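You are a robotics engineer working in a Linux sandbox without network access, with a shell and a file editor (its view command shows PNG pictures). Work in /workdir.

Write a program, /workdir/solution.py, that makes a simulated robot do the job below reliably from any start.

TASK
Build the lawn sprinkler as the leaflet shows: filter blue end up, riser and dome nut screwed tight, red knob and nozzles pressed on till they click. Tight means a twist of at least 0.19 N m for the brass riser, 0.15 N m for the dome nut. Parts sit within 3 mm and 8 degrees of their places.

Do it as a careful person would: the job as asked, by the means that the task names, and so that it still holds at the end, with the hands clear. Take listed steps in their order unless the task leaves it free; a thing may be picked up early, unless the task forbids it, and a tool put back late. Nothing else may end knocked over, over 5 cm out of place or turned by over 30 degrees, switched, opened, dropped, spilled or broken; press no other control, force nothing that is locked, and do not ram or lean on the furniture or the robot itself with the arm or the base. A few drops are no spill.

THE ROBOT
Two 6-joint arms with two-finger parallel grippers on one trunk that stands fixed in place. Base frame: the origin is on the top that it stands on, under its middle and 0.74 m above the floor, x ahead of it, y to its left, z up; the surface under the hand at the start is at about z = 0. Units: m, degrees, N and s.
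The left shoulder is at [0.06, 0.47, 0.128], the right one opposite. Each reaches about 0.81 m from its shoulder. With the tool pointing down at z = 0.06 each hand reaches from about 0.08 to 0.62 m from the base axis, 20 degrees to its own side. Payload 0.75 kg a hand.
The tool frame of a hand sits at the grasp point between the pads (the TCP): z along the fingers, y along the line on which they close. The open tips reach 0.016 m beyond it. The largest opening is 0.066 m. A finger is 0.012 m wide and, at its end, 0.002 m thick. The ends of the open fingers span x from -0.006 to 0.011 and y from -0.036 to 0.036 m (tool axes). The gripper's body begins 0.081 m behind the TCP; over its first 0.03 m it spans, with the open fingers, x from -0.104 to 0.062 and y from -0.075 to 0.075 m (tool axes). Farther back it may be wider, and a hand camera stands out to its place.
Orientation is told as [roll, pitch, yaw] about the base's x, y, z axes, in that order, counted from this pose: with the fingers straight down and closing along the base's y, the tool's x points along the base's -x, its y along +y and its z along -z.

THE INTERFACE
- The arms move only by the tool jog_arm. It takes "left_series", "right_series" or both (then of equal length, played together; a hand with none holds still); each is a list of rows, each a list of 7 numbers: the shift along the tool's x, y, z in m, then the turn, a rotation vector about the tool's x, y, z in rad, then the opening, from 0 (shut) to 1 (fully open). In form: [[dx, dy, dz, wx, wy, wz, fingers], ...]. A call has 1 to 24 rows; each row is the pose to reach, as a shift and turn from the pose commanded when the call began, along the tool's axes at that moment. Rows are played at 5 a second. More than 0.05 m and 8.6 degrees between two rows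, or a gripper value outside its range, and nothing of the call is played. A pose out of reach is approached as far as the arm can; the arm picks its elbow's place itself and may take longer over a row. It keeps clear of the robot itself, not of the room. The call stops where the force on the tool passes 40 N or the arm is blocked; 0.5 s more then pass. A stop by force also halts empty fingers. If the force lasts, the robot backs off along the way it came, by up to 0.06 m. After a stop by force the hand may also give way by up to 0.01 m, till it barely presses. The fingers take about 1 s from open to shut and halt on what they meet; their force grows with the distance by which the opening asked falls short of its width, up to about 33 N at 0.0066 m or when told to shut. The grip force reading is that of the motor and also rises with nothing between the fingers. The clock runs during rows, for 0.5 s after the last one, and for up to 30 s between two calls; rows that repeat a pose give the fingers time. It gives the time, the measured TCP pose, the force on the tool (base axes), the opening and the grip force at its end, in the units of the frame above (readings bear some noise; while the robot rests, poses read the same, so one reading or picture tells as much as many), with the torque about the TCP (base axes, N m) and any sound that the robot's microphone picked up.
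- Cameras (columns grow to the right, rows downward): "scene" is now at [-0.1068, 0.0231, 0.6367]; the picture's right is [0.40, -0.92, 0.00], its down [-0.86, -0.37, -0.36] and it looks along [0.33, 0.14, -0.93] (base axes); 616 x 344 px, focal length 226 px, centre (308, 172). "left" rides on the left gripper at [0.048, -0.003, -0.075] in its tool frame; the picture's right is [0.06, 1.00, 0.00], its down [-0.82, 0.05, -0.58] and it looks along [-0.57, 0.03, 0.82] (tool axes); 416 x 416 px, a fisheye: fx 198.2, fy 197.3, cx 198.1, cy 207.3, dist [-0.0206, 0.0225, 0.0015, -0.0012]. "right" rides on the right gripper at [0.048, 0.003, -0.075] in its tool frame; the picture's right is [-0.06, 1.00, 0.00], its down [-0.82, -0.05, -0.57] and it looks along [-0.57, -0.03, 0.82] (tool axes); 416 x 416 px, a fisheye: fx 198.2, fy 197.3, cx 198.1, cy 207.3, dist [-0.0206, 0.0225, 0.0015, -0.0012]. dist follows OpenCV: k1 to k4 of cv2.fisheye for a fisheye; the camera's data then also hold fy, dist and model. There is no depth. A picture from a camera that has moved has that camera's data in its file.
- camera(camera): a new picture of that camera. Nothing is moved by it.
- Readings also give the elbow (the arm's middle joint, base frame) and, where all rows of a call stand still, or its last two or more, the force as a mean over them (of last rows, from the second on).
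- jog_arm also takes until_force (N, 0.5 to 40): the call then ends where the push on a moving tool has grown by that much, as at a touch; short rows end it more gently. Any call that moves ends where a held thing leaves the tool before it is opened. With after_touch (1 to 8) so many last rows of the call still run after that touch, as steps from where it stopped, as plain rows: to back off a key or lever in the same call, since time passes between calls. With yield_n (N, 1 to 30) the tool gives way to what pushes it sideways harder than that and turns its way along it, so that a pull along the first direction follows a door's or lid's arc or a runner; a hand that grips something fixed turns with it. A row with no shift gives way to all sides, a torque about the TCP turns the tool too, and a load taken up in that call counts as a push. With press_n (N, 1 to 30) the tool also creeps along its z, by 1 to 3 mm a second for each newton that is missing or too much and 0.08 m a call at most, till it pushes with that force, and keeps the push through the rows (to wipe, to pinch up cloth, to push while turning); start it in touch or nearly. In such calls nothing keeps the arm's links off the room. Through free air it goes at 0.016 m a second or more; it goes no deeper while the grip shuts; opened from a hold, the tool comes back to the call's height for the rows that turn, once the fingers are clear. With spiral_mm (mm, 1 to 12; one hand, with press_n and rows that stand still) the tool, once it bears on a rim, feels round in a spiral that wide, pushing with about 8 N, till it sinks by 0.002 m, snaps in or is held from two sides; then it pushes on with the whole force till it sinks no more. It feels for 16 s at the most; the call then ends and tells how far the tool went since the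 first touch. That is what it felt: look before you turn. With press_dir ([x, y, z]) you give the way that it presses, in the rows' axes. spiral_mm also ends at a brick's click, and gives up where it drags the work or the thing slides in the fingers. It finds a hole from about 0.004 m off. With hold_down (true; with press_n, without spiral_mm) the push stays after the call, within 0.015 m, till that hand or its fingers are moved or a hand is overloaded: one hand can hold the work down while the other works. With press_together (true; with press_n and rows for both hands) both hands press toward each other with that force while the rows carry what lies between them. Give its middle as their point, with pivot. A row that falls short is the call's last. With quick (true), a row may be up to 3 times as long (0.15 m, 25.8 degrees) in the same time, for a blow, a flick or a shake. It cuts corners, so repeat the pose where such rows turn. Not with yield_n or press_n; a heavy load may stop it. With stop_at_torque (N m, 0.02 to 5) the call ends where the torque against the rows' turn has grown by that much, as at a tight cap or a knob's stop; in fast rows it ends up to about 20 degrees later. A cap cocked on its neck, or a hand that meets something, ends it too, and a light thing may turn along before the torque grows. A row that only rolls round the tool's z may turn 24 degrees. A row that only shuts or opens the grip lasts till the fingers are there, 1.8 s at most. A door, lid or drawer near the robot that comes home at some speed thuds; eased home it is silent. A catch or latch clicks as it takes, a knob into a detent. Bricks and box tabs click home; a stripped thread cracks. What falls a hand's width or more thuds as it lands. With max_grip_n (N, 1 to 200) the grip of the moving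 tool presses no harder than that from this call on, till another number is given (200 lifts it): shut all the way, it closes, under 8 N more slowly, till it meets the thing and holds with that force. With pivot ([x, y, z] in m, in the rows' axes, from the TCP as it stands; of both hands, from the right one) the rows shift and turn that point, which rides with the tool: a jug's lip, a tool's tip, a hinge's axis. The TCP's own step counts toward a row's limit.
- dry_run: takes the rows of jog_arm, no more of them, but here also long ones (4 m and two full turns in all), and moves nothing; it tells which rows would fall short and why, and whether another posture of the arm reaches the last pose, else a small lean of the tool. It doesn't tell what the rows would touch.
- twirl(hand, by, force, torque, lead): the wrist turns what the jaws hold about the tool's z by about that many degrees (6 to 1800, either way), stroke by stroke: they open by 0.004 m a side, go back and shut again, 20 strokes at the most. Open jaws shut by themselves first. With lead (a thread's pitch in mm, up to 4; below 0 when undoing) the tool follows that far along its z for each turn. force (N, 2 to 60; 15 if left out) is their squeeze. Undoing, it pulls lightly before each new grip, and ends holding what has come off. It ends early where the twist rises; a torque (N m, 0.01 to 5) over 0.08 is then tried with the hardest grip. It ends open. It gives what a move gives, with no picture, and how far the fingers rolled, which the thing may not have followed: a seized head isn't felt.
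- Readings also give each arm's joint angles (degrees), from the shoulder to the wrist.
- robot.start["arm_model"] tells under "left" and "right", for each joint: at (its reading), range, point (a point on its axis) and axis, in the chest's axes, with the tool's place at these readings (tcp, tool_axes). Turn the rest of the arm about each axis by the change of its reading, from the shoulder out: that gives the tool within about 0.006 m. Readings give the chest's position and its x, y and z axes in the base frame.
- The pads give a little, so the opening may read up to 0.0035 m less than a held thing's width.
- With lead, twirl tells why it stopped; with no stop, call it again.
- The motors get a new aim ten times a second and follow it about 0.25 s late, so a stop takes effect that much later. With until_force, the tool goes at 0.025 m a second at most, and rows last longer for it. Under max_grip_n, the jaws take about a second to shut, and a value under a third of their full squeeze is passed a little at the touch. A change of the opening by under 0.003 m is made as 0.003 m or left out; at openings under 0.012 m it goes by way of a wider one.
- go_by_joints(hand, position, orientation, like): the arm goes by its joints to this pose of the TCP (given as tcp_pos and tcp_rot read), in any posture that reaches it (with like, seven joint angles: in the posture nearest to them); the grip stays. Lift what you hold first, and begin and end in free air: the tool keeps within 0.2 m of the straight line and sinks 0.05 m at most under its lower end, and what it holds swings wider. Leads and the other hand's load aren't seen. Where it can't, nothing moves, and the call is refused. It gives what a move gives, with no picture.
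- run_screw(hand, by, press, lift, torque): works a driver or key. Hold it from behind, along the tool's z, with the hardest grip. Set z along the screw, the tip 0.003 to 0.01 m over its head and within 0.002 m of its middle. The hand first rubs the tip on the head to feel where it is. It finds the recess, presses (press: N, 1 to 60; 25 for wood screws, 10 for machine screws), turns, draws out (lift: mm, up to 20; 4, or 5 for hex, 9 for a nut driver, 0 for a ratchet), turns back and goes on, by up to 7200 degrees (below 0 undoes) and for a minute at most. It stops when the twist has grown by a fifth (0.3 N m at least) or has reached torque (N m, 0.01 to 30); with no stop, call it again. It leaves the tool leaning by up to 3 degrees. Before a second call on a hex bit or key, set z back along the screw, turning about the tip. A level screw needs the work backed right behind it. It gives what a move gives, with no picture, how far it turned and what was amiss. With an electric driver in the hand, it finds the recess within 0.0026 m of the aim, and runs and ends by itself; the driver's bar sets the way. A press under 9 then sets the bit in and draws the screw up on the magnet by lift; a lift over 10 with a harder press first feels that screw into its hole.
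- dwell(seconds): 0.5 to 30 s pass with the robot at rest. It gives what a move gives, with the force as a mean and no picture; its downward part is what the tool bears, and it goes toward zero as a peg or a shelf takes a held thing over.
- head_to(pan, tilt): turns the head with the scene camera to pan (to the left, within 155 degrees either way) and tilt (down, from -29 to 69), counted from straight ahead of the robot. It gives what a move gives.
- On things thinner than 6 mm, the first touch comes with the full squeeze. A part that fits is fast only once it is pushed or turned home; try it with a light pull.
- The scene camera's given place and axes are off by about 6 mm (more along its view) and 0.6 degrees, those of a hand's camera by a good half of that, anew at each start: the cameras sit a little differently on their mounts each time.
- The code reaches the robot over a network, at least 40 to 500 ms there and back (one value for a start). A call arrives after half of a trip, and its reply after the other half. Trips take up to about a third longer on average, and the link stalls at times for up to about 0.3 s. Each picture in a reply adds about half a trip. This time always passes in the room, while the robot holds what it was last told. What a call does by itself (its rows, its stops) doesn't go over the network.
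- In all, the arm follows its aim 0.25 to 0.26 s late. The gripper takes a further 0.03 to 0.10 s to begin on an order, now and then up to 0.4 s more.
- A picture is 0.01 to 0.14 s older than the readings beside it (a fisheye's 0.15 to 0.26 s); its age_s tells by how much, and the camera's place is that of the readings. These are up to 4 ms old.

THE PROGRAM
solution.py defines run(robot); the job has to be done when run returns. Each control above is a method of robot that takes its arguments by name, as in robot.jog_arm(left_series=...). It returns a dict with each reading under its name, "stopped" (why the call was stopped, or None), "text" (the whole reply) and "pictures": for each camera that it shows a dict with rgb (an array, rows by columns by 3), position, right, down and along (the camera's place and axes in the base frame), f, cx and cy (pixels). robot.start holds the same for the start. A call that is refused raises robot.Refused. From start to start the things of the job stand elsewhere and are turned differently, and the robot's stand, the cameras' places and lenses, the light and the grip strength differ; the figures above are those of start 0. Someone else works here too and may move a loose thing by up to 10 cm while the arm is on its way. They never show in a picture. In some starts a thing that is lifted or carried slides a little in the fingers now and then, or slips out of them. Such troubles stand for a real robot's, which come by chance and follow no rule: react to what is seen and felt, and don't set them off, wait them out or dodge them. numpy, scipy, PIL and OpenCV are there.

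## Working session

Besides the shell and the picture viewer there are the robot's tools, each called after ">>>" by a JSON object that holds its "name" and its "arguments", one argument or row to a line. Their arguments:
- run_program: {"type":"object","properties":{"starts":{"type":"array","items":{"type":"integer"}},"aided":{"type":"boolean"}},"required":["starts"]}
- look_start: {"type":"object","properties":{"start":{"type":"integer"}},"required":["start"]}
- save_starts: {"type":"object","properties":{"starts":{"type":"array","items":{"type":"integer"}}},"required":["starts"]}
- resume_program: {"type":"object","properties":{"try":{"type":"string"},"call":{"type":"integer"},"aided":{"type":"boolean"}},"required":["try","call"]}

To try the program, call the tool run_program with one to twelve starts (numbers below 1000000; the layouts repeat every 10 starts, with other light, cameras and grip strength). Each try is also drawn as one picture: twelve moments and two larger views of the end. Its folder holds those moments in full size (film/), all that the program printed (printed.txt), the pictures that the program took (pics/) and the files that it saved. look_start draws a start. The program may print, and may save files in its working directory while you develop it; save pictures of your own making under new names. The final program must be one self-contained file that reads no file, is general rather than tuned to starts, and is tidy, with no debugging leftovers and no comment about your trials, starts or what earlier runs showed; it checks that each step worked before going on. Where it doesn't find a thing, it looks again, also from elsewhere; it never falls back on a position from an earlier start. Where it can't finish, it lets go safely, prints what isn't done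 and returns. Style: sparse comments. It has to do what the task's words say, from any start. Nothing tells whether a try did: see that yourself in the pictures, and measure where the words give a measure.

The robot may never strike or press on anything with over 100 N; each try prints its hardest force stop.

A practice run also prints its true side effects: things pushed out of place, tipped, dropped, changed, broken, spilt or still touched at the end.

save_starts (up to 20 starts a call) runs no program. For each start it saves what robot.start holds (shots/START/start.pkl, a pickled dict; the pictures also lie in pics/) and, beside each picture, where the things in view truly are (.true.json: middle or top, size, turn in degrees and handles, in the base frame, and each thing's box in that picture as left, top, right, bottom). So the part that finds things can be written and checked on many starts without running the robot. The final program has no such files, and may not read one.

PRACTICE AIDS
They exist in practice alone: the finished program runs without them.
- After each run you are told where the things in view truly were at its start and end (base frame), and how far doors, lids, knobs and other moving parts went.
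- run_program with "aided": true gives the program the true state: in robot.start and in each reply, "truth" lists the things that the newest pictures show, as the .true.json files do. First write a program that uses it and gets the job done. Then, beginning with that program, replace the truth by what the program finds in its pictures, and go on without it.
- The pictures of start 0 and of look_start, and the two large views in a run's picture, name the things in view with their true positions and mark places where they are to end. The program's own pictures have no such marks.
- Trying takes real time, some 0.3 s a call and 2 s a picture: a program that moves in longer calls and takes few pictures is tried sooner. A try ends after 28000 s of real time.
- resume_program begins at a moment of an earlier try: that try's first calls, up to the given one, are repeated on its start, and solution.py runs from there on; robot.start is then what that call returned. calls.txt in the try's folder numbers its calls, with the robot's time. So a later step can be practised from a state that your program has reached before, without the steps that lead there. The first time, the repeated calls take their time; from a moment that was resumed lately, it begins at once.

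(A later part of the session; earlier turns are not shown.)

```bash
cd /workdir/dev; cat hands.py
```

```text
# ---------------------------------------------------------------- picking up and setting down

BACK, LIFT, SPARE = frame(-0.045 * Z), 0.035 * Z, 0.015
HEADINGS = np.arange(0, 360, 30.0)
ASKEW = 14  # degrees that the hand can make up for
STOPOVER = 2.5  # what setting a thing down on the way costs, in the units of `strain`
Grip = namedtuple('Grip', 'cost arm hold pitch azimuth')


def strain(arm, poses, spare):
    """How awkward it is for an arm to go through tool poses; infinite where a joint has not `spare` degrees left."""
    Q = arm.chain.ik(np.stack(poses))
    free, lean = leeway(Q).min(0), np.degrees(np.arccos(np.clip(-poses[0][..., 2, 2], -1, 1)))
    cost = 5 / (np.maximum(free, 0) + 2) + 3 * (free < 2.5) + (lean / 45) ** 2 + (Q[0, ..., 3] / 100) ** 2
    return np.where((free > spare) & (lean < 68) & (np.abs(Q - Q[0]).max((0, -1)) < 35), cost, np.inf)


def visit(T):
    return T, T @ BACK, shifted(T, LIFT)


def carrying(arm, pose, axes):
    """The tool pose, turned nearly like `axes`, that puts the held thing's axis where `pose` has it."""
    axis, point = axes @ arm.grasp[:3, 2], arm.held.hold.height * Z
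    R = turn(np.cross(axis, pose[:3, 2]), min(angle(axis, pose[:3, 2]), ASKEW)) @ axes
    return frame(apply(pose, point) - R @ apply(arm.grasp, point), R)


class Handler:
    def __init__(self, link, room, scout):
        self.link, self.room, self.scout, self.doubt, self.tried = link, room, scout, 0.0, []
        known = [t.middle[:2] for t in room.things] + [arm.chain.shoulder[:2] for arm in room.arms]
        self.table = ConvexHull(known).equations

    def price(self, arm, thing, hold, poses):
        """Strain and crowding for each of many ways, given as the tool poses that they go through.

        After failures, `doubt` varies the choice and allows the joints nearer to their limits."""
        cost = strain(arm, poses, 0.3 if self.doubt else 2.5)
        ok = np.isfinite(cost)
        if ok.any():
            room = np.min([self.room.clearance(arm, arm.chain.ik(T[ok]), hold.width + SPARE, thing)
                           for T in poses[:2]], 0)
            tightness = 0.004 / np.clip(room, 0.003, 0.015) + np.maximum(3 - room / MM, 0)
            cost[ok] += np.where(room > -0.003, tightness, np.inf)
        return cost + hold.risk + self.doubt * self.room.random.uniform(size=cost.shape)

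    def grips(self, thing, pose, hold, route=visit, weight=1):
        """The best grip on a thing at `pose` for each arm and pitch."""
        pitch, azimuth = np.meshgrid(hold.pitches, hold.azimuths, indexing='ij')
        found = {}
        for arm in self.room.arms:
            costs = self.price(arm, thing, hold, route(pose @ hold.tool(pitch, azimuth)))
            for p, row in zip(hold.pitches, costs):
                if np.isfinite(row.min()):
                    found[arm, p] = Grip(weight * row.min(), arm, hold, p, hold.azimuths[row.argmin()])
        return found

    def all_grips(self, thing, holds=None, shift=np.zeros(3)):
        return [grip for hold in holds or thing.kind.holds
                for grip in self.grips(thing, shifted(thing.pose, shift), hold).values()]

    def effort(self, thing, shift=np.zeros(3)):
        return min([grip.cost for grip in self.all_grips(thing, shift=shift)] + [np.inf])

    def easiest(self, thing, *holds):
        grips = self.all_grips(thing, holds)
        if not grips:
            raise Trouble(f'no grip on the {thing.kind.name} was found')
        return min(grips, key=lambda grip: grip.cost)

    def free_spots(self, thing):
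        line = np.arange(-0.6, 0.7, 0.035)
        spots = np.stack(np.meshgrid(line, line, [0.0]), -1).reshape(-1, 3)
        spots = spots[(spots[:, :2] @ self.table[:, :2].T + self.table[:, 2]).max(1) < -0.02]
        return spots[self.room.distance(spots, [thing]) > 0.025]

    def crowding(self, thing, poses, *ignored):
        """What it costs to leave a thing in each of many poses."""
        bulk = thing.kind.bulk
        P = (poses[..., None, :3, :3] @ bulk[:, :3, None])[..., 0] + poses[..., None, :3, 3]
        room = (self.room.distance(P * [1, 1, 0], [thing, *ignored]) - bulk[:, 3]).min(-1)
        cramp = sum(np.maximum(0.28 - np.linalg.norm(poses[..., :2, 3] - arm.chain.shoulder[:2], axis=-1), 0)
                    for arm in self.room.arms)
        return np.where(room > 0.012, 0.02 / np.clip(room, 0.012, 0.04) - 0.5 + 15 * cramp, np.inf)

    def stopovers(self, thing, fittings):
        """Poses on the table; for each arm and pitch, the whole cost of getting the thing fitted by way of each."""
        kind = thing.kind
        places = frame(self.free_spots(thing)[:, None], about('z', HEADINGS))
        poses = np.stack([places @ rest for rest in kind.stops[:1 if thing.upright else None]])
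        stop = self.crowding(thing, poses) + STOPOVER

        def taking(costs):
            return np.concatenate([np.repeat(costs[:1].min(-1, keepdims=True), len(HEADINGS), -1), costs[1:]])

        onward = np.full(poses.shape[:3], np.inf)
        for grip in sorted(fittings.values(), key=lambda grip: grip.cost)[:5]:
            T = places @ kind.final.tool(grip.pitch, kind.final.azimuths[0])
            cost = self.price(grip.arm, thing, kind.final, visit(T[None]))
            onward[:1] = np.minimum(onward[:1], taking(cost) + grip.cost)
        costs = {(hold, arm, pitch): self.price(arm, thing, hold, visit(poses @ hold.level(pitch)))
                 for hold in kind.holds for arm in self.room.arms for pitch in hold.pitches}
        for _ in range(2):
            for cost in costs.values():
                onward = np.minimum(onward, taking(cost) + (cost + stop + onward).min(initial=np.inf))
        return poses.reshape(-1, 4, 4), {key: (cost + stop + onward).ravel() for key, cost in costs.items()}

    def choose(self, thing, fittings):
        """The next grip on a thing; with a pose and tool axes if it is to be set down first."""
        picks = self.grips(thing, thing.pose, thing.kind.final) if thing.upright else {}
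        ways = [(picks[k].cost + fittings[k].cost, picks[k], None, None) for k in picks.keys() & fittings.keys()]
        if min([way[0] for way in ways] + [np.inf]) > min(grip.cost for grip in fittings.values()) + STOPOVER + 1.5:
            poses, costs = self.stopovers(thing, fittings)
            far = np.linalg.norm(poses[:, :3, 3] - thing.middle, axis=1)
            for grip in self.all_grips(thing):
                cost = grip.cost + costs[grip.hold, grip.arm, grip.pitch] + far
                if np.isfinite(cost).any():
                    pose = poses[cost.argmin()]
                    ways.append((cost.min(), grip, pose, (pose @ grip.hold.level(grip.pitch))[:3, :3]))
        if not ways:
            raise Trouble(f'no grip on the {thing.kind.name} was found')
        return min(ways, key=lambda way: way[0])[1:]

    def fetch(self, thing, fittings):
        """Gets a thing into a hand in one of the grips in which it can be fitted, and returns that grip."""
        for _ in range(5):
            self.draw_near(thing)
            grip, pose, axes = self.choose(thing, fittings)
            self.pick(thing, grip)
            if pose is None:
                return fittings[grip.arm, grip.pitch]
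            self.set_down(grip.arm, pose, axes)
        raise Trouble(f'the {thing.kind.name} was not brought within reach')

    def rakings(self, thing, rotor):
        """Ways to sweep a thing into reach with a spoke of the rotor: the grip, and the tool's first and last pose."""
        hold, posts = ROTOR.holds[0], thing.posts()
        pitch, azimuth = np.meshgrid(hold.pitches, hold.azimuths, indexing='ij')
        tools = hold.tool(pitch, azimuth)
        picks = {arm: self.price(arm, rotor, hold, visit(rotor.pose @ tools)) for arm in self.room.arms}
        for way, length in product(np.arange(0, 360, 7.5), (0.05, 0.07, 0.09, 0.11)):
            stroke = length * heading(way)
            after = (self.effort(thing, stroke) + self.crowding(thing, shifted(thing.pose, stroke)[None])[0]
                     + 10 * length)
            behind = (((thing.middle - posts[:, :3]) @ heading(way)) + posts[:, 2]).max() + 0.0035
            if after == np.inf:
                continue
            for side, spoke, reach in product((80, -80, 95, -95), (0, 120, 240), (0.05, 0.061)):
                hub = thing.middle * [1, 1, 0] - reach * heading(way + side) - behind * heading(way) + 0.002 * Z
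                ends = frame([hub - 0.008 * heading(way), hub + stroke], turn(Z, way + side + spoke))
                first, last = ends[:, None, None] @ tools
                poses = first, last, shifted(first, LIFT), shifted(last, LIFT)
                risk = after + 100 * reach + abs(side) / 10 + self.crowding(rotor, ends, thing).sum()
                for arm, pick in picks.items() if risk < np.inf else ():
                    cost = pick + self.price(arm, rotor, hold, poses) + risk
                    k = np.unravel_index(cost.argmin(), cost.shape)
                    if cost[k] < np.inf:
                        yield Grip(cost[k], arm, hold, pitch[k], azimuth[k]), first[k], last[k]

    def rake(self, thing, rotor):
        """Sweeps a thing in; if need be, the rotor is first passed to the nearer arm."""
        ways = list(self.rakings(thing, rotor))
        arm = min(self.room.arms, key=lambda arm: np.linalg.norm(arm.chain.shoulder - thing.middle))
        if not ways and (arm, 0) not in self.grips(rotor, rotor.pose, ROTOR.final):
            grip, pose, axes = self.choose(rotor, {(arm, 0): Grip(0, arm, ROTOR.final, 0, 0)})
            self.pick(rotor, grip)
            self.set_down(grip.arm, pose, axes)
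            ways = list(self.rakings(thing, rotor))
        for grip, first, last in sorted(ways, key=lambda way: way[0].cost)[:1]:
            debug('rake', (last - first)[:2, 3] / MM)
            arm, thing.handled = grip.arm, True
            self.pick(rotor, grip)
            self.room.go(arm, arm.chain.ik(shifted(first, LIFT)))
            arm.glide(shifted(first, 0.009 * Z), 0.008)
            arm.close_in(first, grip.hold.pinch)
            arm.glide(last, 0.003)
            thing.pose = shifted(thing.pose, (last - first)[:3, 3])
            arm.glide(shifted(last, LIFT), 0.008)
            self.put_away(arm)
            self.scout.locate(thing)

    def tow(self, rotor):
        """Drags the rotor by a barb to where its hub can be gripped."""
        grip = self.easiest(rotor, *map(BarbHold, BARBS))
        strokes = np.vstack([length * heading(HEADINGS).T for length in (0.04, 0.07)])
        ends = shifted(rotor.pose, strokes)
        cost = (self.price(grip.arm, rotor, grip.hold, visit(ends @ grip.hold.tool(grip.pitch, grip.azimuth)))
                + self.crowding(rotor, ends) + [self.effort(rotor, stroke) for stroke in strokes])
        if cost.min() == np.inf:
            raise Trouble('there is no place for the rotor')
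        debug('tow', strokes[cost.argmin()][:2] / MM)
        try:
            self.take(rotor, grip)
            grip.arm.glide(shifted(grip.arm.pose, strokes[cost.argmin()]), 0.003)
        finally:
            if grip.arm.load:
                self.let_go(grip.arm)
        self.withdraw(grip.arm)
        self.scout.locate(rotor)

    def draw_near(self, thing):
        """Gets a thing that no hand can grip into reach, as long as the rotor is still loose."""
        rotor = next(t for t in self.room.things if t.kind is ROTOR)
        if thing.base or rotor.base or self.effort(thing) < np.inf:
            return
        if self.effort(rotor) == np.inf:
            self.tow(rotor)
        if thing is not rotor:
            self.rake(thing, rotor)

    def take(self, thing, grip):
        """Shuts a hand on a thing."""
        arm, hold, tool = grip.arm, grip.hold, grip.hold.tool(grip.pitch, grip.azimuth)
        debug('take', thing.kind.name, arm.hand[0], int(grip.pitch), round(grip.cost, 1))
        self.tried.append(thing)
        self.room.hand_over(arm)
        arm.opening = (hold.width + SPARE) / JAW
        self.room.go(arm, arm.chain.ik(thing.pose @ tool @ BACK))
        planned = thing.pose @ tool
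        if not self.scout.refresh(thing, arm.look()):
            raise Trouble(f'the {thing.kind.name} is not where it was')
        T = thing.pose @ tool
        if np.linalg.norm(difference(T, planned) / np.repeat([0.006, 0.15], 3)) > 1:
            if self.price(arm, thing, hold, visit(T[None]))[0] == np.inf:
                raise Trouble(f'the {thing.kind.name} has moved')
            arm.glide(T @ BACK)
        arm.glide(T @ frame(-0.018 * Z))
        self.link.robot.note(tag='pregrasp', kind=thing.kind.name, pose=thing.pose)
        if not self.scout.refresh(thing, arm.look()):
            arm.glide(T @ BACK)
            raise Trouble(f'the {thing.kind.name} is not where it was')
        T = thing.pose @ tool
        arm.glide(T @ frame(-0.005 * Z))
        left = arm.close_in(T, hold.pinch, T[:3, 2], 4.5 * MM)
        if left > 2.5 * MM:
            arm.glide(T @ BACK)
            raise Trouble(f'the fingers met something beside the {thing.kind.name}')
        if left > 0.4 * MM:
            arm.push(0)
        arm.grasp = shifted(inv(tool), (apply(inv(arm.pose) @ T, hold.pinch) - hold.pinch) * [1, 0, 1])
        arm.grip(0, max_grip_n=thing.kind.squeeze)
        arm.load, arm.held = thing, grip
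        self.check_grip(arm)

    def check_grip(self, arm, corners=0.0):
        if not -7 * MM < arm.gap - arm.held.hold.width < 3 * MM + corners:
            raise Trouble(f'the {arm.load.kind.name} is not in the fingers')

    def pick(self, thing, grip):
        self.take(thing, grip)
        thing.base, thing.handled = None, True
        grip.arm.glide(shifted(grip.arm.pose, LIFT), 0.008)
        self.check_grip(grip.arm)

    def measure_load(self, arm, view):
        """Finds how the held thing sits in the fingers. The farther it seems to have slid, the better it must fit."""
        self.check_grip(arm)
        thing, tool = arm.load, arm.pose
        view, pivot = self.scout.singling_out([thing], view), arm.held.hold.height * Z
        across, along, tilt = thing.kind.slip
        measure = partial(fit, [view], thing.kind.close_up, tool @ arm.grasp, axes=tool[:3, :3], pivot=pivot)
        found = measure((across, 0.4, along, 0.7, tilt, 3), reaches=(9, 6, 3, 2, 2))
        near = measure((1, 0.4, 0.8, 0.7, 1.5, 3), reaches=(4, 3, 2, 2))
        self.link.robot.note(tag='inhand', kind=thing.kind.name, was=arm.grasp, wide=inv(tool) @ found.pose, near=inv(tool) @ near.pose, quality=(found.quality, near.quality), count=found.count, tool=tool)
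        if max(found.quality, near.quality) < 0.3:
            raise Trouble(f'the {thing.kind.name} is not seen in the fingers')
        slide = np.linalg.norm(apply(found.pose, pivot) - apply(near.pose, pivot))
        arm.grasp = inv(tool) @ (found if found.quality > near.quality + 0.05 + 0.018 * slide / MM else near).pose

    def let_go(self, arm):
        thing, arm.load = arm.load, None
        if not thing.fitted:
            self.room.move(thing, arm.pose @ arm.grasp)
        arm.grip(max(arm.gap, arm.held.hold.width) + SPARE - 0.003)

    def withdraw(self, arm):
        """Gets a hand out of close quarters, letting go of what it should not carry off."""
        if arm.load and (arm.load.base or arm.load.kind is FOOT or arm.empty):
            self.let_go(arm)
        if arm.pose[2, 3] < 0.21:
            with suppress(Trouble):
                arm.glide(shifted(arm.pose, LIFT) if arm.load else arm.pose @ BACK, 0.008)

    def put_away(self, arm):
        """Sets down what a hand holds, somewhere near."""
        thing, grip = arm.load, arm.held
        thing.pose = arm.pose @ arm.grasp
        places = frame(self.free_spots(thing)[:, None], about('z', HEADINGS)).reshape(-1, 4, 4)
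        poses = np.vstack([places @ rest for rest in thing.kind.stops])
        tools = poses @ grip.hold.level(grip.pitch)
        cost = (self.price(arm, thing, grip.hold, visit(tools)) + self.crowding(thing, poses)
                + 3 * np.linalg.norm(poses[:, :3, 3] - thing.middle, axis=1) - poses[:, 2, 2])
        if cost.min() == np.inf:
            raise Trouble(f'there is no place for the {thing.kind.name}')
        self.set_down(arm, poses[cost.argmin()], tools[cost.argmin(), :3, :3])

    def set_down(self, arm, pose, axes):
        thing = arm.load
        debug('set', (pose[:2, 3] * 100).round(), 'up' * bool(pose[2, 2] > 0.9))
        self.room.go(arm, arm.chain.ik(shifted(carrying(arm, pose, axes), LIFT)))
        with suppress(Trouble):
            self.measure_load(arm, arm.look())
        if arm.empty:
            raise Trouble(f'the {thing.kind.name} has slipped out')
        T = carrying(arm, pose, axes)
        balls, radii = body(arm, arm.chain.ik(T), arm.gap, False)
        T = shifted(T, max(0, (radii - balls[0, :, 2]).max()) * Z)
        with suppress(Halt):
            arm.glide(shifted(T, 0.009 * Z))
        with suppress(Halt):
            arm.close_in(shifted(T, -2 * MM * Z), arm.held.hold.pinch, patience=3.5 * MM)
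        self.let_go(arm)
        R = align(thing.pose[:3, 2], pose[:3, 2]) @ thing.pose[:3, :3] if thing.upright else pose[:3, :3]
        thing.pose = frame(pose[:3, 3] + (thing.pose[:3, 3] - pose[:3, 3]) * [1, 1, 0], R)
        if thing.upright:
            thing.kind = thing.kind.proper
        arm.glide(arm.pose @ BACK, 0.008)
```

```bash
cd /workdir/dev; cat core.py; cat r3.py nutset.py
```

```text
from collections import namedtuple
from contextlib import contextmanager, suppress
from copy import copy
from functools import cached_property, partial
from itertools import product

import cv2
import numpy as np
from scipy.optimize import least_squares
from scipy.spatial import ConvexHull
from scipy.spatial.transform import Rotation as Rot

X, Y, Z = np.eye(3)
DOWN = np.diag([-1.0, 1.0, -1.0])
MM = 0.001


# ---------------------------------------------------------------- geometry

def unit(v):
    v = np.asarray(v, float)
    return v / np.maximum(np.linalg.norm(v, axis=-1, keepdims=True), 1e-12)


def turn(axis, degrees):
    return Rot.from_rotvec(unit(axis) * np.radians(degrees)).as_matrix()


def rotvec(R):
    return Rot.from_matrix(R).as_rotvec()


def frame(p=(0, 0, 0), R=np.eye(3)):
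    T = np.zeros(np.broadcast_shapes(np.shape(p)[:-1], np.shape(R)[:-2]) + (4, 4))
    T[..., :3, :3], T[..., :3, 3], T[..., 3, 3] = R, p, 1
    return T


def inv(T):
    R = np.swapaxes(T[..., :3, :3], -1, -2)
    return frame(-(R @ T[..., :3, 3:])[..., 0], R)


def apply(T, P):
    return np.asarray(P) @ T[:3, :3].T + T[:3, 3]


def shifted(T, d):
    return frame(T[..., :3, 3] + d, T[..., :3, :3])


def difference(A, B):
    """Shift and rotation vector that lead from pose B to pose A."""
    return np.concatenate([A[..., :3, 3] - B[..., :3, 3],
                           rotvec(A[..., :3, :3] @ np.swapaxes(B[..., :3, :3], -1, -2))], -1)


def twist(x):
    return frame(x[:3], Rot.from_rotvec(x[3:]).as_matrix())


def angle(a, b):
    return float(np.degrees(np.arccos(np.clip(unit(a) @ unit(b), -1, 1))))


def align(a, b):
    n = np.cross(a, b)
    if np.linalg.norm(n) < 1e-9:
        return np.eye(3) if np.dot(a, b) > 0 else turn(np.cross(a, [0.3, 0.5, 0.81]), 180)
    return turn(n, angle(a, b))


def heading(degrees):
    return np.array([np.cos(np.radians(degrees)), np.sin(np.radians(degrees)), 0.0 * degrees])


def bearing(v):
    return float(np.degrees(np.arctan2(v[1], v[0])))


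# ---------------------------------------------------------------- pictures

TABLE, GREEN, BRASS, RED, ORANGE, BLUE, WHITE, WOOD, DARK, GREY = range(10)


def ramp(v, lo, hi):
    return np.clip((v - lo) / (hi - lo), 0, 1)


class View:
    """One picture: its lens, its stated pose and a score for each colour."""

    def __init__(self, pic):
        self.pose = frame(pic['position'], Rot.from_matrix(np.column_stack(
            [pic['right'], pic['down'], pic['along']])).as_matrix())
        self.f = np.array([pic['f'], pic.get('fy', pic['f'])], float)
        self.c = np.array([pic['cx'], pic['cy']], float) - 0.5
        self.dist = np.array(pic['dist'], float) if pic.get('model') == 'fisheye' else None
        self.rgb = np.asarray(pic['rgb'], np.float32)
        self.size = np.array(self.rgb.shape[1::-1])
        self.colour = self._scores(cv2.GaussianBlur(self.rgb, (0, 0), 0.6))
        self.free = np.ones(self.rgb.shape[:2], np.float32)
        self.clutter = []

    def hide(self, solids, pose, but=None):
        """Leaves out of any search what these solids cover, but for their faces of one colour."""
        px = np.stack(np.meshgrid(*[np.arange(n // 2) * 2 + 0.5 for n in self.size]), -1)
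        depth, colour, _ = cast([(solids, inv(self.pose) @ pose)], self.rays(px).reshape(-1, 3))
        hit = np.isfinite(depth) & (colour != but)
        cover = cv2.dilate(hit.reshape(px.shape[:2]).astype(np.float32), np.ones((3, 3)))
        self.free *= 1 - cv2.resize(cover, tuple(self.size))

    @staticmethod
    def _scores(rgb):
        r, g, b = np.moveaxis(0.65 * np.log((rgb + 8) / (285 - rgb)), 2, 0)
        top = rgb.max(2)
        sample = np.stack([r - g, g - b], -1)[(rgb.min(2) > 55) & (top < 245)][::5]
        neutral = np.array([0.09, 0.19])
        for reach in (0.25, 0.18, 0.1, 0.1):
            near = np.linalg.norm(sample - neutral, axis=1) < reach
            if near.sum() > 50:
                neutral = np.median(sample[near], axis=0)
        rg, gb = r - g - neutral[0], g - b - neutral[1]
        hue, sat = np.degrees(np.arctan2(gb, rg)), np.hypot(rg, gb)
        s = np.zeros(rgb.shape[:2] + (10,), np.float32)
        s[..., GREEN] = ramp(-rg, 0.08, 0.3) * ramp(gb, -0.2, -0.05)
        s[..., BLUE] = ramp(-gb, 0.18, 0.45) * ramp(-rg, 0.02, 0.2)
        s[..., BRASS] = ramp(gb, 0.17, 0.55) * ramp(hue, 46, 58) * ramp(-hue, -108, -96)
        s[..., RED] = ramp(rg, 0.25, 0.7) * ramp(-hue, -15, -6) * ramp(hue, -50, -30)
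        s[..., ORANGE] = ramp(rg, 0.18, 0.55) * ramp(hue, 4, 13) * ramp(-hue, -52, -40)
        s[..., WOOD] = (ramp(sat, 0.07, 0.18) * ramp(0.5 * ramp(top, 215, 255) - sat, -0.7, -0.45)
                        * ramp(hue, 15, 30) * ramp(-hue, -80, -62))
        s[..., [BRASS, RED, ORANGE, WOOD]] *= ramp(1 - rgb.min(2) / (top + 1), 0.13, 0.25)[..., None]
        plain = ramp(-sat, -0.36, -0.16)
        lit = top[(top > 60) & (sat < 0.2)]
        level = top / (np.median(lit) if len(lit) else 150)
        s[..., DARK] = ramp(-level, -0.55, -0.35) * ramp(-sat, -0.55, -0.3)
        bleach = np.clip(-(rg * neutral[0] + gb * neutral[1]) / (neutral @ neutral + 1e-6), 0, 1)
        pale = ramp(-np.hypot(rg + bleach * neutral[0], gb + bleach * neutral[1]), -0.36, -0.16)
        s[..., WHITE] = pale * np.maximum(0.5 + 1.5 * np.log(level + 0.01), 0)
        s[..., TABLE] = plain * (1 - s[..., DARK])
        # The filter's mesh is as plain as the table, and shows only by being lighter, darker or bluer than it.
        odd = np.log((rgb + 8) / (cv2.medianBlur(rgb.astype(np.uint8), 41) + 8.0))
        s[..., GREY] = np.maximum(ramp(np.abs(odd.mean(2) + 0.06), 0.14, 0.36),
                                  ramp(odd[..., 2] - odd[..., 0], 0.05, 0.2))
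        return s

    def project(self, P):
        """Pixels of points given in the camera's own frame."""
        P = np.asarray(P, float)
        if self.dist is None:
            return P[..., :2] / np.maximum(P[..., 2:], 1e-6) * self.f + self.c
        r = np.maximum(np.hypot(P[..., 0], P[..., 1]), 1e-12)
        return P[..., :2] * (self._bend(np.arctan2(r, P[..., 2])) / r)[..., None] * self.f + self.c

    def _bend(self, t):
        k, u = self.dist, t * t
        return t * (1 + u * (k[0] + u * (k[1] + u * (k[2] + u * k[3]))))

    def rays(self, px):
        q = (np.asarray(px, float) - self.c) / self.f
        if self.dist is None:
            return unit(np.concatenate([q, np.ones_like(q[..., :1])], -1))
        r = np.maximum(np.linalg.norm(q, axis=-1), 1e-12)
        t = np.minimum(r, 1.6)
        for _ in range(5):
            t = t * np.minimum(r, 1.6) / self._bend(t)
        return np.concatenate([q * (np.sin(t) / r)[..., None], np.cos(t)[..., None]], -1)

    def inside(self, px, margin=3):
        ok = np.all((px > margin) & (px < self.size - 1 - margin), -1)
        if self.dist is not None:
            ok &= np.linalg.norm(px - self.c, axis=-1) < 205 - margin
        return ok

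    def sample(self, image, px):
        px = np.asarray(px, np.float32)
        x0 = np.clip(np.floor(px[..., 0]).astype(int), 0, self.size[0] - 2)
        y0 = np.clip(np.floor(px[..., 1]).astype(int), 0, self.size[1] - 2)
        a, b = np.clip(px[..., 0] - x0, 0, 1), np.clip(px[..., 1] - y0, 0, 1)
        if image.ndim == 3:
            a, b = a[..., None], b[..., None]
        return ((image[y0, x0] * (1 - a) + image[y0, x0 + 1] * a) * (1 - b)
                + (image[y0 + 1, x0] * (1 - a) + image[y0 + 1, x0 + 1] * a) * b)


# ---------------------------------------------------------------- solids

class Lathe:
    """A solid of revolution; the profile lists (radius, height, colour of the next face) in mm."""

    def __init__(self, profile, at=(0, 0, 0), axis=Z, traced=True):
        self.T = frame(np.array(at, float) * MM, align(Z, axis))
        p = np.array([q[:2] for q in profile], float) * MM
        self.r0, self.z0, self.r1, self.z1 = p[:-1, 0], p[:-1, 1], p[1:, 0], p[1:, 1]
        self.colours = np.array([q[2] for q in profile[:-1]])
        self.rims = p[p[:, 0] > 0]
        self.traced = traced
        self.centre = np.array([0, 0, (p[:, 1].min() + p[:, 1].max()) / 2])
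        self.reach = np.hypot(p[:, 0], p[:, 1] - self.centre[2]).max()

    def cast(self, o, d):
        dz = np.where(np.abs(d[:, 2:]) < 1e-9, 1e-9, d[:, 2:])
        flat = np.abs(self.z1 - self.z0) < 1e-7
        k = (self.r1 - self.r0) / np.where(flat, 1, self.z1 - self.z0)
        ro = self.r0 + k * (o[2] - self.z0)
        dd, od, oo = (d[:, :2] ** 2).sum(1, keepdims=True), d[:, :2] @ o[:2, None], o[:2] @ o[:2]
        a, b, c = dd - (k * dz) ** 2, od - ro * k * dz, oo - ro ** 2
        a = np.where(np.abs(a) < 1e-12, 1e-12, a)
        disc = b * b - a * c
        root = np.sqrt(np.maximum(disc, 0))
        best = np.full(a.shape, np.inf)
        for t in ((-b - root) / a, (-b + root) / a):
            z = o[2] + t * dz
            ok = ~flat & (disc > 0) & (t > 0) & ((z - self.z0) * (z - self.z1) <= 0)
            best = np.where(ok, np.minimum(best, t), best)
        t = (self.z0 - o[2]) / dz
        r = np.sqrt(np.maximum(oo + 2 * t * od + t * t * dd, 0))
        best = np.where(flat & (t > 0) & ((r - self.r0) * (r - self.r1) <= 0), t, best)
        face = best.argmin(1)
        return best.min(1), self.colours[face]

    def contour(self, o, spacing):
        P, D = [], []
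        for r, z in self.rims:
            a = np.linspace(0, 2 * np.pi, int(np.clip(2 * np.pi * r / spacing, 16, 150)), endpoint=False)
            P.append(np.column_stack([r * np.cos(a), r * np.sin(a), np.full(len(a), z)]))
            D.append(np.column_stack([-np.sin(a), np.cos(a), 0 * a]))
        for r0, z0, r1, z1 in zip(self.r0, self.z0, self.r1, self.z1):
            if abs(z1 - z0) < 1e-7:
                continue
            c = (r0 + (r1 - r0) / (z1 - z0) * (o[2] - z0)) / max(np.hypot(o[0], o[1]), 1e-9)
            if abs(c) >= 1:
                continue
            n = int(max(1, round(np.hypot(r1 - r0, z1 - z0) / spacing)))
            s = (np.arange(n)[:, None] + 0.5) / n
            for a in np.arctan2(o[1], o[0]) + np.arccos(c) * np.array([1, -1]):
                e = np.array([np.cos(a), np.sin(a), 0])
                p0, p1 = r0 * e + z0 * Z, r1 * e + z1 * Z
                P.append(p0 + s * (p1 - p0))
                D.append(np.tile(unit(p1 - p0), (n, 1)))
        return np.vstack(P), np.vstack(D)


class Block:
    """A convex solid spanned by its corners, in mm."""

    def __init__(self, corners, colour, traced=True):
        pts = np.array(corners, float) * MM
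        hull = ConvexHull(pts)
        self.T, self.colour, self.traced = np.eye(4), colour, traced
        self.planes = np.unique(hull.equations.round(7), axis=0)
        self.centre = pts.mean(0)
        self.reach = np.linalg.norm(pts - self.centre, axis=1).max()
        self.edges = []
        for i, (face, others) in enumerate(zip(hull.simplices, hull.neighbors)):
            for k, j in enumerate(others):
                if j > i and hull.equations[i, :3] @ hull.equations[j, :3] < 0.9999:
                    self.edges.append(pts[np.delete(face, k)])

    def cast(self, o, d):
        slope = d @ self.planes[:, :3].T
        t = -(self.planes[:, :3] @ o + self.planes[:, 3]) / np.where(np.abs(slope) < 1e-12, 1e-12, slope)
        enter = np.where(slope < 0, t, -np.inf).max(1)
        leave = np.where(slope >= 0, t, np.inf).min(1)
        return np.where((enter < leave) & (enter > 0), enter, np.inf), np.full(len(d), self.colour)

    def contour(self, o, spacing):
        P, D = [], []
        for a, b in self.edges:
            n = int(np.clip(np.linalg.norm(b - a) / spacing, 1, 60))
            P.append(a + (np.arange(n)[:, None] + 0.5) / n * (b - a))
            D.append(np.tile(unit(b - a), (n, 1)))
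        return np.vstack(P), np.vstack(D)


def cast(items, rays):
    """Depth, colour and item met by each ray; items are (solids, pose in the camera's frame)."""
    depth, colour, owner = np.full(len(rays), np.inf), np.full(len(rays), TABLE), np.full(len(rays), -1)
    for i, (solids, T) in enumerate(items):
        for solid in solids:
            A = T @ solid.T
            c = apply(A, solid.centre)
            near = np.flatnonzero(c @ c - np.maximum(rays @ c, 0) ** 2 < solid.reach ** 2)
            if len(near):
                t, col = solid.cast(inv(A)[:3, 3], rays[near] @ A[:3, :3])
                hit = t < depth[near]
                depth[near[hit]], colour[near[hit]], owner[near[hit]] = t[hit], col[hit], i
    return depth, colour, owner


def outline(view, items, index, step=2.0):
    """Points of one item where the picture should change colour: place, normal and both colours."""
    solids, T = items[index]
    P, D = [], []
    for solid in solids:
        if solid.traced:
            A = T @ solid.T
            far = np.linalg.norm(apply(A, solid.centre))
            p, d = solid.contour(inv(A)[:3, 3], step * far / view.f[0])
            P.append(apply(A, p))
            D.append(d @ A[:3, :3].T)
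    P, D = np.vstack(P), np.vstack(D)
    px = view.project(P)
    normal = unit(view.project(P + D * 1e-4) - px)[:, ::-1] * [1, -1]
    keep = view.inside(px) & (P[:, 2] > 0.005)
    P, px, normal = P[keep], px[keep], normal[keep]
    n = len(P)
    depth, colour, owner = (v.reshape(2, n) for v in cast(
        items, view.rays(np.vstack([px - 0.08 * normal, px + 0.08 * normal]))))
    far = np.linalg.norm(P, axis=1)
    keep = ((colour[0] != colour[1]) & ~np.isin(colour, (TABLE, GREY)).all(0)
            & (np.abs(depth.min(0) - far) < 0.025 * far) & (owner[depth.argmin(0), np.arange(n)] == index))
    P, px, normal, colour = P[keep], px[keep], normal[keep], colour[:, keep]
    wider = cast(items, view.rays(np.vstack([px - 1.8 * normal, px + 1.8 * normal])))[1].reshape(2, -1)
    keep = (wider == colour).all(0)
    return P[keep], px[keep], normal[keep], colour[:, keep]


def find_edges(view, px, normal, colour, reach):
    """Offset along each normal to the best matching edge, and how good the match is."""
    pad = 4
    s = np.arange(-2 * reach - pad, 2 * reach + pad + 1) * 0.5
    line = px[:, None] + s[None, :, None] * normal[:, None]
    rgb = view.sample(view.rgb, line)
    scores = view.sample(view.colour, line)
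    row = np.arange(len(px))
    a, b = scores[row, :, colour[0]], scores[row, :, colour[1]]
    n = len(s) - 2 * pad

    def at(v, k):
        return v[:, pad + k:pad + k + n]

    def before(v):
        return (at(v, -4) + at(v, -3)) / 2

    def after(v):
        return (at(v, 4) + at(v, 3)) / 2

    drop, rise = np.clip(before(a) - after(a), 0, 1), np.clip(after(b) - before(b), 0, 1)
    vague = np.isin(colour, (TABLE, GREY))
    match = np.where(vague[:1].T, rise * (0.4 + 0.6 * before(a)),
                     np.where(vague[1:].T, drop * (0.4 + 0.6 * after(b)), np.sqrt(drop * rise)))
    hidden = np.maximum(before(scores[..., DARK]), after(scores[..., DARK]))
    match *= np.where((colour == DARK).any(0)[:, None], 1, 1 - 0.9 * hidden)
    slope = np.linalg.norm(at(rgb, 1) - at(rgb, -1), axis=2)
    merit = match * np.sqrt(slope) * (1 - 0.3 * (s[pad:-pad] / reach) ** 2)
    k = merit.argmax(1)
    window = rgb[row[:, None], k[:, None] + np.arange(2 * pad + 1)]
    lo, hi = window[:, :2].mean(1), window[:, -2:].mean(1)
    mix = np.einsum('nkc,nc->nk', window - lo[:, None], hi - lo) / (((hi - lo) ** 2).sum(1)[:, None] + 1e-6)
    offset = s[pad + k] - 0.5 * (np.clip(mix[:, 1:-1], -0.1, 1.1) - 0.5).sum(1)
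    return offset, match[row, k]


def topple(job, nut):
    H, room = job.hands, job.room
    grip = H.easiest(nut); H.pick(nut, grip); arm = grip.arm
    best = None
    for _ in range(400):
        spot = H.free_spots(nut); p = spot[room.random.integers(len(spot))]
        if room.distance(p[None], [nut])[0] < 0.06: continue
        az = room.random.uniform(0, 360)
        pitch = grip.pitch - (95 if grip.pitch >= 0 else -95) if nut.kind is NUT else grip.pitch
        if nut.kind is not NUT: pitch = 0
        R = grip_axes(az, pitch); T = frame(p + 0.035 * Z - R @ grip.hold.pinch, R)
        c = H.price(arm, nut, grip.hold, visit(T[None]))[0]
        if c < 3: best = T; break
    room.go(arm, arm.chain.ik(shifted(best, LIFT))); arm.glide(best); H.let_go(arm); H.withdraw(arm)


def main(robot):
    link = Link(robot)
    room = Room([Arm(link, hand) for hand in ('left', 'right')])
    scout = Scout(link, room)
    surveyed(scout); snapshot(robot, room, 'surveyed')
    job = Job(link, room, scout); H = job.hands
    nut = next(t for t in room.things if t.kind is NUT)
    for n in range(6):
        try:
            if nut.kind is NUT:
                grips = [g for g in H.all_grips(nut) if abs(g.pitch) >= 45]
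                H.easiest = lambda thing, *holds: min(grips, key=lambda g: g.cost)
            topple(job, nut); vars(H).pop('easiest', None)
            scout.locate(nut)
            t = truth(robot, 'nut')[0]
            debug('found', NUT.guises.index(nut.kind), 'true tilt', t[2], 'off', ((nut.middle - t[0]) / MM).round(), 'yaw', t[1], round(bearing(nut.pose[:3, 2])))
            view = None
            for _ in range(4):
                view = scout.peer(np.array(t[0]), view)
                robot.note(tag='nutview')
            if (t[2] > 45) != (nut.kind is not NUT):
                nut.kind = NUT.guises[1]
                nut.pose = scout.spot(Thing(nut.kind, None), [view], np.array(t[0]), 0.03).pose
            print('round', n)
        except Exception as e:
            vars(H).pop('easiest', None); print(repr(e))
            for arm in room.arms:
                if arm.load: H.let_go(arm)
                H.withdraw(arm)
            scout.locate(nut)
from tools import *
import collections
out = []; tilts = collections.Counter()
for d in sorted(glob.glob('/workdir/runs/03[5-9]_start*') + glob.glob('/workdir/runs/04[0-6]_start*') + glob.glob('/workdir/runs/05[12]_start*')):
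    try: L = pickle.load(open(d + '/log.pkl', 'rb')); st = state(L); arms = arms_of(L, st)
    except Exception: continue
    for i, (n, kw, r) in enumerate(L):
        if n != 'camera' or kw['camera'] == 'scene' or not r.get('truth'): continue
        T = r['truth'] if isinstance(r['truth'], list) else r['truth']['things']
        t = next((t for t in T if 'nut' in t['name']), None)
        if not t or t['centre'][2] > 0.017: continue
        nxt = next((x for x in L[i + 1:i + 3] if x[0] == 'note'), (0, {}))[1]
        tag = 'view' if nxt.get('tag') == 'nutview' else nxt.get('tag') if nxt.get('kind') == 'dome nut' else None
        if tag not in ('view', 'spot', 'refresh', 'pregrasp'): continue
        v = view_at(L, arms, i)
        if np.linalg.norm(v.pose[:3, 3] - t['centre']) > 0.35: continue
        tilts[t['tilt']] += 1
        out.append(dict(dir=d[-12:], i=i, tag=tag, truth=t, pic=r['pictures'][kw['camera']], pose=v.pose, tool=v.tool, gap=v.gap, mount=arms[kw['camera']].mount, foot=st['things'][0]['pose']))
    del L
pickle.dump(out, open('nuts.pkl', 'wb')); print(len(out), sorted(tilts.items()))
```

```bash
cd /workdir/dev; cat sight.py; cat tools.py
```

```text
# ---------------------------------------------------------------- finding and measuring

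def spread_out(points, spots, ground=None):
    """Points of a thing for each of many (x, y, heading) places."""
    a = np.radians(spots[:, 2:])
    c, s = np.cos(a), np.sin(a)
    P = np.stack([spots[:, :1] + c * points[:, 0] - s * points[:, 1],
                  spots[:, 1:2] + s * points[:, 0] + c * points[:, 1], points[:, 2] + 0 * a], -1)
    return P + ground(P.mean(1))[:, None, None] * Z if ground else P


def tint(views, points, colour, past_dark=True):
    """Mean score of a colour over each row of points, and the share of them that was in sight."""
    total = seen = share = 0
    for view in views:
        P = apply(inv(view.pose), points)
        px = view.project(P)
        weight = view.inside(px) * (P[..., 2] > 0.01) * view.sample(view.free, px)
        score = view.sample(view.colour[..., colour], px)
        if past_dark:
            weight = weight * np.maximum(score, 1 - view.sample(view.colour[..., DARK], px))
        total, seen = total + (weight * score).sum(-1), seen + weight.sum(-1)
        share = np.maximum(share, weight.mean(-1))
    return total / np.maximum(seen, 1e-6), share


def likeness(views, marks, spots, ground=None):
    total = 0
    for k, (colour, inner, outer) in enumerate(marks):
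        inside, share = tint(views, spread_out(inner, spots, ground), colour)
        outside = tint(views, spread_out(outer, spots, ground), colour)[0]
        total = total + (inside - outside) * ramp(share, 0.15, 0.8) * (0.25 if k else 1)
    return total / (0.75 + 0.25 * len(marks))


def climb(score, spot, steps, rounds=4):
    moves = np.array(np.meshgrid(*[(0, -1, 1) if s else (0,) for s in steps])).reshape(3, -1).T * steps
    for _ in range(rounds):
        values = score(spot + moves)
        spot, moves = spot + moves[values.argmax()], moves * 0.62
    return values.max(), spot


def place_of(spot):
    return frame([spot[0], spot[1], 0], turn(Z, spot[2]))


def in_parts(function, rows):
    return np.concatenate([function(part) for part in np.array_split(rows, len(rows) // 4000 + 1)])


def scan(views, kind, centre, radius, allowed=None, count=4, ground=None):
    """Likely poses of a kind of thing on the table around a point, as (score, pose), best first."""
    found = []
    for stance in kind.stances:
        line = np.arange(-radius, radius, stance.cell)
        spots = np.stack(np.meshgrid(centre[0] + line, centre[1] + line, [0.0]), -1).reshape(-1, 3)
        spots = spots[np.linalg.norm(spots[:, :2] - centre[:2], axis=1) <= radius]
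        colour = stance.marks[0][0]
        hint = in_parts(lambda part: tint(views, spread_out(stance.core, part, ground), colour, False)[0], spots)
        spots = spots[np.argsort(-hint)[:min(1500, (hint > 0.15).sum())]]
        if allowed and len(spots):
            spots = spots[allowed(spots * [1, 1, 0])]
        if not len(spots):
            continue
        step = 15 if kind.bulk[:, 3].max() + np.ptp(kind.bulk[:, :3]) > 0.05 else 30
        spots = np.vstack([spots + [0, 0, a] for a in np.arange(0, max(stance.period, 1), step)])
        score = partial(likeness, views, stance.marks, ground=ground)
        values = in_parts(score, spots)
        for _ in range(count):
            k = values.argmax()
            if values[k] < 0.1:
                break
            value, spot = climb(score, spots[k], np.array([stance.cell, stance.cell, step * bool(stance.period)]) / 2)
            found.append((value, place_of(spot) @ stance.pose))
            values[np.linalg.norm(spots[:, :2] - spots[k, :2], axis=1) < 0.015] = 0
    return sorted(found, key=lambda f: -f[0])


def find_leaflet(view):
    """Score and pose of the leaflet, found by its green drawings."""
    a = np.radians(np.arange(0, 360, 45))

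    def rings(grow, add):
        u = DRAWINGS[:, :1] + (DRAWINGS[:, 2:3] * grow + add) * np.cos(a)
        v = DRAWINGS[:, 1:2] + (DRAWINGS[:, 3:] * grow + add) * np.sin(a)
        return np.stack([0.1015 - v * 0.5, u - 0.003, v * 0.866], -1).reshape(-1, 3)

    inner, outer = rings(0.6, 0), rings(1, 0.012)
    score = partial(likeness, [view], [(GREEN, inner, outer)])
    spots, yaws = [np.zeros((0, 3))], np.arange(0, 360, 4.0)
    _, _, stats, middles = cv2.connectedComponentsWithStats((view.colour[..., GREEN] > 0.5).astype(np.uint8))
    blobs = [k for k in np.argsort(-stats[:, 4])[1:16] if stats[k, 4] > 8]
    for ray in view.rays(middles[blobs]) @ view.pose[:3, :3].T:
        for mark in inner.reshape(-1, len(a), 3).mean(1)[[0, 2, 6, 7]]:
            if ray[2] < -0.2:
                p = view.pose[:3, 3] + ray * (mark[2] - view.pose[2, 3]) / ray[2]
                spots.append(np.column_stack([(p - about('z', yaws) @ mark)[:, :2], yaws]))
    spots = np.vstack(spots)
    facing = ((view.pose[:2, 3] - spots[:, :2]) * heading(spots[:, 2])[:2].T).sum(1) > -0.35
    spots = spots[facing & (np.linalg.norm(spots[:, :2] - [0.15, 0], axis=1) < 0.75)]
    if not len(spots):
        return 0.0, None
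    value, spot = max((climb(score, s, np.array([0.008, 0.008, 2]), 6) for s in spots[np.argsort(-score(spots))[:8]]),
                      key=lambda f: f[0])
    return value, place_of(spot)


Fit = namedtuple('Fit', 'pose quality count information')


def fit(views, solids, pose, spread, axes=np.eye(3), pivot=(0, 0, 0), reaches=(6, 3, 2, 2), span=1.0):
    """Moves a model till its outline lies on the pictures' edges.

    `spread` tells how far it may be off along and about `axes`, in mm and degrees.
    Only what lies within `span` of the pivot counts."""
    centre = apply(pose, pivot)
    prior = 1 / np.maximum(np.r_[np.array(spread[:3]) * MM, np.radians(spread[3:])], 1e-6) ** 2
    x, now = np.zeros(6), pose
    for reach in reaches:
        J, offset, match = [], [], []
        for view in views:
            P, px, normal, colour = outline(view, [(solids, inv(view.pose) @ now)] + view.clutter, 0)
            near = np.linalg.norm(apply(view.pose, P) - apply(now, pivot), axis=1) < span
            P, px, normal, colour = P[near], px[near], normal[near], colour[:, near]
            if len(P):
                o, m = find_edges(view, px, normal, colour, reach)
                g = np.stack([((view.project(P + 1e-5 * e) - px) * normal).sum(1) / 1e-5
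                              for e in axes.T @ view.pose[:3, :3]], 1)
                lever = (apply(view.pose, P) - apply(now, pivot)) @ axes
                J.append(np.hstack([g, np.cross(lever, g)]))
                offset.append(o)
                match.append(m)
        if sum(map(len, J)) < 6:
            return Fit(pose, 0.0, 0, np.zeros((6, 6)))
        J, offset, match = np.vstack(J), np.concatenate(offset), np.concatenate(match)
        trust = ramp(match, 0.08, 0.4) * min(1, 40 * len(views) / len(J)) / 0.35 ** 2
        step = np.zeros(6)
        for k in range(8):
            weight = trust / (1 + ((J @ step - offset) / max(0.45, reach / (1.5 + k))) ** 2)
            H = J.T @ (J * weight[:, None])
            step = np.linalg.solve(H + np.diag(prior), J.T @ (weight * offset) - prior * x)
        x = x + step
        R = Rot.from_rotvec(axes @ x[3:]).as_matrix()
        now = frame(centre + axes @ x[:3] + R @ (pose[:3, 3] - centre), R @ pose[:3, :3])
    good = (match > 0.1) / (1 + ((J @ step - offset) / 1.0) ** 4)
    return Fit(now, float(good.mean()), len(J), H)


def showing(view, solids, pose, colour):
    """How well the picture has a colour where a model's visible faces have it."""
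    T = inv(view.pose) @ pose
    corners = view.project(np.vstack([apply(T @ s.T, s.contour(inv(T @ s.T)[:3, 3], 0.02)[0]) for s in solids]))
    low, high = np.clip(corners.min(0), 0, view.size - 1), np.clip(corners.max(0), 0, view.size - 1)
    lines = [np.arange(a, b, max(0.5, (b - a) / 120)) for a, b in zip(low, high)]
    px = np.stack(np.meshgrid(*lines), -1).reshape(-1, 2)
    px = px[view.inside(px)]
    _, colours, owner = cast([(solids, T)] + view.clutter, view.rays(px))
    px = px[(owner == 0) & (colours == colour)]
    return float(view.sample(view.colour[..., colour], px).mean()) if len(px) > 4 else 0.0
import numpy as np, cv2, pickle, glob, json
from scipy.spatial.transform import Rotation as Rot
from scipy.optimize import least_squares
def load(run, s='*'):
    return pickle.load(open(glob.glob(f'/workdir/runs/{run:03d}_start{s}/log.pkl')[0], 'rb'))
def grid(ims, n, path='/tmp/a.png'):
    ims = list(ims)
    h = max(i.shape[0] for i in ims); w = max(i.shape[1] for i in ims)
    ims = [cv2.copyMakeBorder(i, 0, h - i.shape[0], 0, w - i.shape[1], cv2.BORDER_CONSTANT) for i in ims]
    while len(ims) % n: ims.append(ims[0] * 0)
    g = np.vstack([np.hstack(ims[i:i + n]) for i in range(0, len(ims), n)])
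    cv2.imwrite(path, g[:, :, ::-1])
def up(im, k): return cv2.resize(np.ascontiguousarray(im), None, fx=k, fy=k, interpolation=cv2.INTER_CUBIC)
from core import *
def draw(view, items, k=4, box=None, idx=None, reach=None, flip=True, all_edges=False):
    im = up(view.rgb.astype(np.uint8), k)
    for i in (range(len(items)) if idx is None else idx):
        if not any(s.traced for s in items[i][0]): continue
        P, px, nrm, col = outline(view, items, i)
        for q in px: cv2.circle(im, tuple(np.round(((q + 0.5) * k - 0.5) * 16).astype(int)), 14, (255, 0, 255), -1, cv2.LINE_AA, 4)
        if reach and len(px):
            off, w = find_edges(view, px, nrm, col, reach)
            for q, ww in zip(px + off[:, None] * nrm, w):
                if ww > 0.15: cv2.circle(im, tuple(np.round(((q + 0.5) * k - 0.5) * 16).astype(int)), 10, (0, 255, 255), -1, cv2.LINE_AA, 4)
    if box: im = im[box[1] * k:box[3] * k, box[0] * k:box[2] * k]
    return im[::-1, ::-1] if flip else im
def devfit(views, make, x0, reaches=(12, 8, 5, 3, 2, 2), prior=None, scale=None, verbose=False):
    """make(x) -> for each view a list of items. Geometry may depend on x: residual = distance of edge points to new outline."""
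    from scipy.spatial import cKDTree
    x = np.array(x0, float)
    for reach in reaches:
        obs = []
        for v, items in zip(views, make(x)):
            for i in range(len(items)):
                if not any(s.traced for s in items[i][0]): continue
                P, px, nrm, col = outline(v, items, i)
                if len(px) == 0: continue
                off, w = find_edges(v, px, nrm, col, reach)
                ok = w > 0.15
                obs.append((views.index(v), i, px[ok], nrm[ok], off[ok], w[ok], P[ok], items[i]))
        def raw(v, item):
            solids, T = item; P = []; D = []
            for s in solids:
                if s.traced:
                    A = T @ s.T; p, d = s.contour(inv(A)[:3, 3], 2.0 * np.linalg.norm(apply(A, s.centre)) / v.f[0]); P.append(apply(A, p)); D.append(d @ A[:3, :3].T)
            return np.vstack(P), np.vstack(D)
        def res(y):
            M = make(y); out = []
            for vi, i, px, nrm, off, w, P0, _ in obs:
                P, D = raw(views[vi], M[vi][i])
                j = cKDTree(P).query(P0)[1]
                Q = P[j] + D[j] * ((P0 - P[j]) * D[j]).sum(1, keepdims=True)
                out.append(((views[vi].project(Q) - px) * nrm).sum(1) - off)
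            return np.concatenate(out)
        r0 = res(x); W = np.concatenate([o[5] for o in obs])
        J = np.column_stack([np.clip((res(x + np.eye(len(x))[k] * 0.02) - r0) / 0.02, -8, 8) for k in range(len(x))])
        dx = np.zeros(len(x)); pw = np.full(len(x), 1e-3) if prior is None else 1 / np.array(prior, float) ** 2
        for it in range(8):
            r = r0 + J @ dx; c = max(0.35, reach / (2 + 2 * it))
            w = W / (1 + (r / c) ** 2)
            H = J.T @ (J * w[:, None]) / 0.5 + np.diag(pw)
            dx = -np.linalg.solve(H, J.T @ (w * r0) / 0.5 + pw * (x - x0))
        x = x + dx
        if verbose: print(reach, len(r), np.median(np.abs(r)).round(3))
    return x, np.sqrt(np.diag(np.linalg.inv(H))), np.median(np.abs(r))
def mt(x): return frame(np.array(x[:3]) * MM, Rot.from_rotvec(np.radians(x[3:6])).as_matrix())
np.set_printoptions(precision=2, suppress=True, linewidth=180)
for _f in ('kin','parts','sight','arm','room','gauge','scout','hands','job'): exec(open(f'/workdir/dev/{_f}.py').read())
CH = {'left': Chain([0.06, 0.47, 0.128], -1), 'right': Chain([0.06, -0.47, 0.128], 1)}
PAL = np.array([[0,0,0],[0,255,0],[255,255,0],[255,0,0],[255,130,0],[0,80,255],[255,255,255],[150,60,160],[30,30,70],[0,0,0]], float)
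def classes(v): return (v.colour @ PAL).clip(0, 255).astype(np.uint8)
def start(s): return pickle.load(open(f'/workdir/shots/{s}/start.pkl', 'rb'))
def plot(series, w=420, h=300, title=''):
    im = np.full((h, w, 3), 255, np.uint8); allv = np.concatenate([np.asarray(s) for s in series]); lo, hi = allv.min() - 1e-3, allv.max() + 1e-3
    for s, c in zip(series, [(200, 0, 0), (0, 0, 220), (0, 150, 0), (150, 0, 150), (0, 0, 0), (200, 150, 0)]):
        P = np.column_stack([10 + np.arange(len(s)) * (w - 20) / (len(s) - 1), h - 10 - (np.asarray(s) - lo) / (hi - lo) * (h - 35)]).astype(np.int32)
        cv2.polylines(im, [P], False, c, 1, cv2.LINE_AA)
        for p in P: cv2.circle(im, tuple(map(int, p)), 2, c, -1)
    cv2.putText(im, f'{title} range {hi - lo:.2f}', (5, 15), 0, 0.5, (0, 0, 0)); return im
KINDS = {k.name: k for k in (FOOT, KNOB, FILTER, RISER, BUSH, ROTOR, NUT, NOZZLE, BOARD)}
class FakeLink:
    def __init__(s, L): s.reading = L[0][2]; s.robot = s; s.L = L
    def note(s, **k): pass
def state(L, name=None):
    return [kw for n, kw, r in L if n == 'note' and kw.get('tag') == 'state' and name in (None, kw['name'])][-1]
def arms_of(L, st=None):
    st = st or state(L); link = FakeLink(L); out = {}
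    for hand, d in zip(('left', 'right'), st['arms']):
        a = Arm.__new__(Arm); side = 1 if hand == 'left' else -1
        a.link, a.hand, a.stated = link, hand, CH[hand]; a.chain = Chain(d['shoulder'], -side); a.offset, a.mount, a.load, a.opening = d['offset'], d['mount'], None, 1.0
        out[hand] = a
    return out
def view_at(L, arms, i):
    """The hand view of log entry i (a camera call)."""
    a = arms[L[i][1]['camera']]
    a.link.reading = next(r for n, kw, r in L[i::-1] if n not in ('note', 'camera'))
    a.link.picture = lambda c: View(L[i][2]['pictures'][c])
    v = a.look(); v.tool = a.pose; v.gap = a.gap
    return v
def crop(view, point, half, k, items=None, reach=None):
    c = view.project(apply(inv(view.pose), point)).round().astype(int)
    c = np.clip(c, half, 416 - half)
    return draw(view, items or [], k, (c[0] - half, c[1] - half, c[0] + half, c[1] + half), idx=[0] if items else [], reach=reach)
def world(L, name):
    st = state(L, name); arms = list(arms_of(L, st).values())
    for a in arms: a.link.reading = L[0][2]
    room = Room(arms); room.leaflet = st['leaflet']
    for d in st['things']:
        t = Thing(KINDS[d['kind']], d['pose']); vars(t).update({k: v for k, v in d.items() if k != 'kind'}); room.things.append(t)
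    for t in room.things: t.base = None if t.base is None else room.things[t.base]
    return room, Job(arms[0].link, room, Scout(arms[0].link, room))
```

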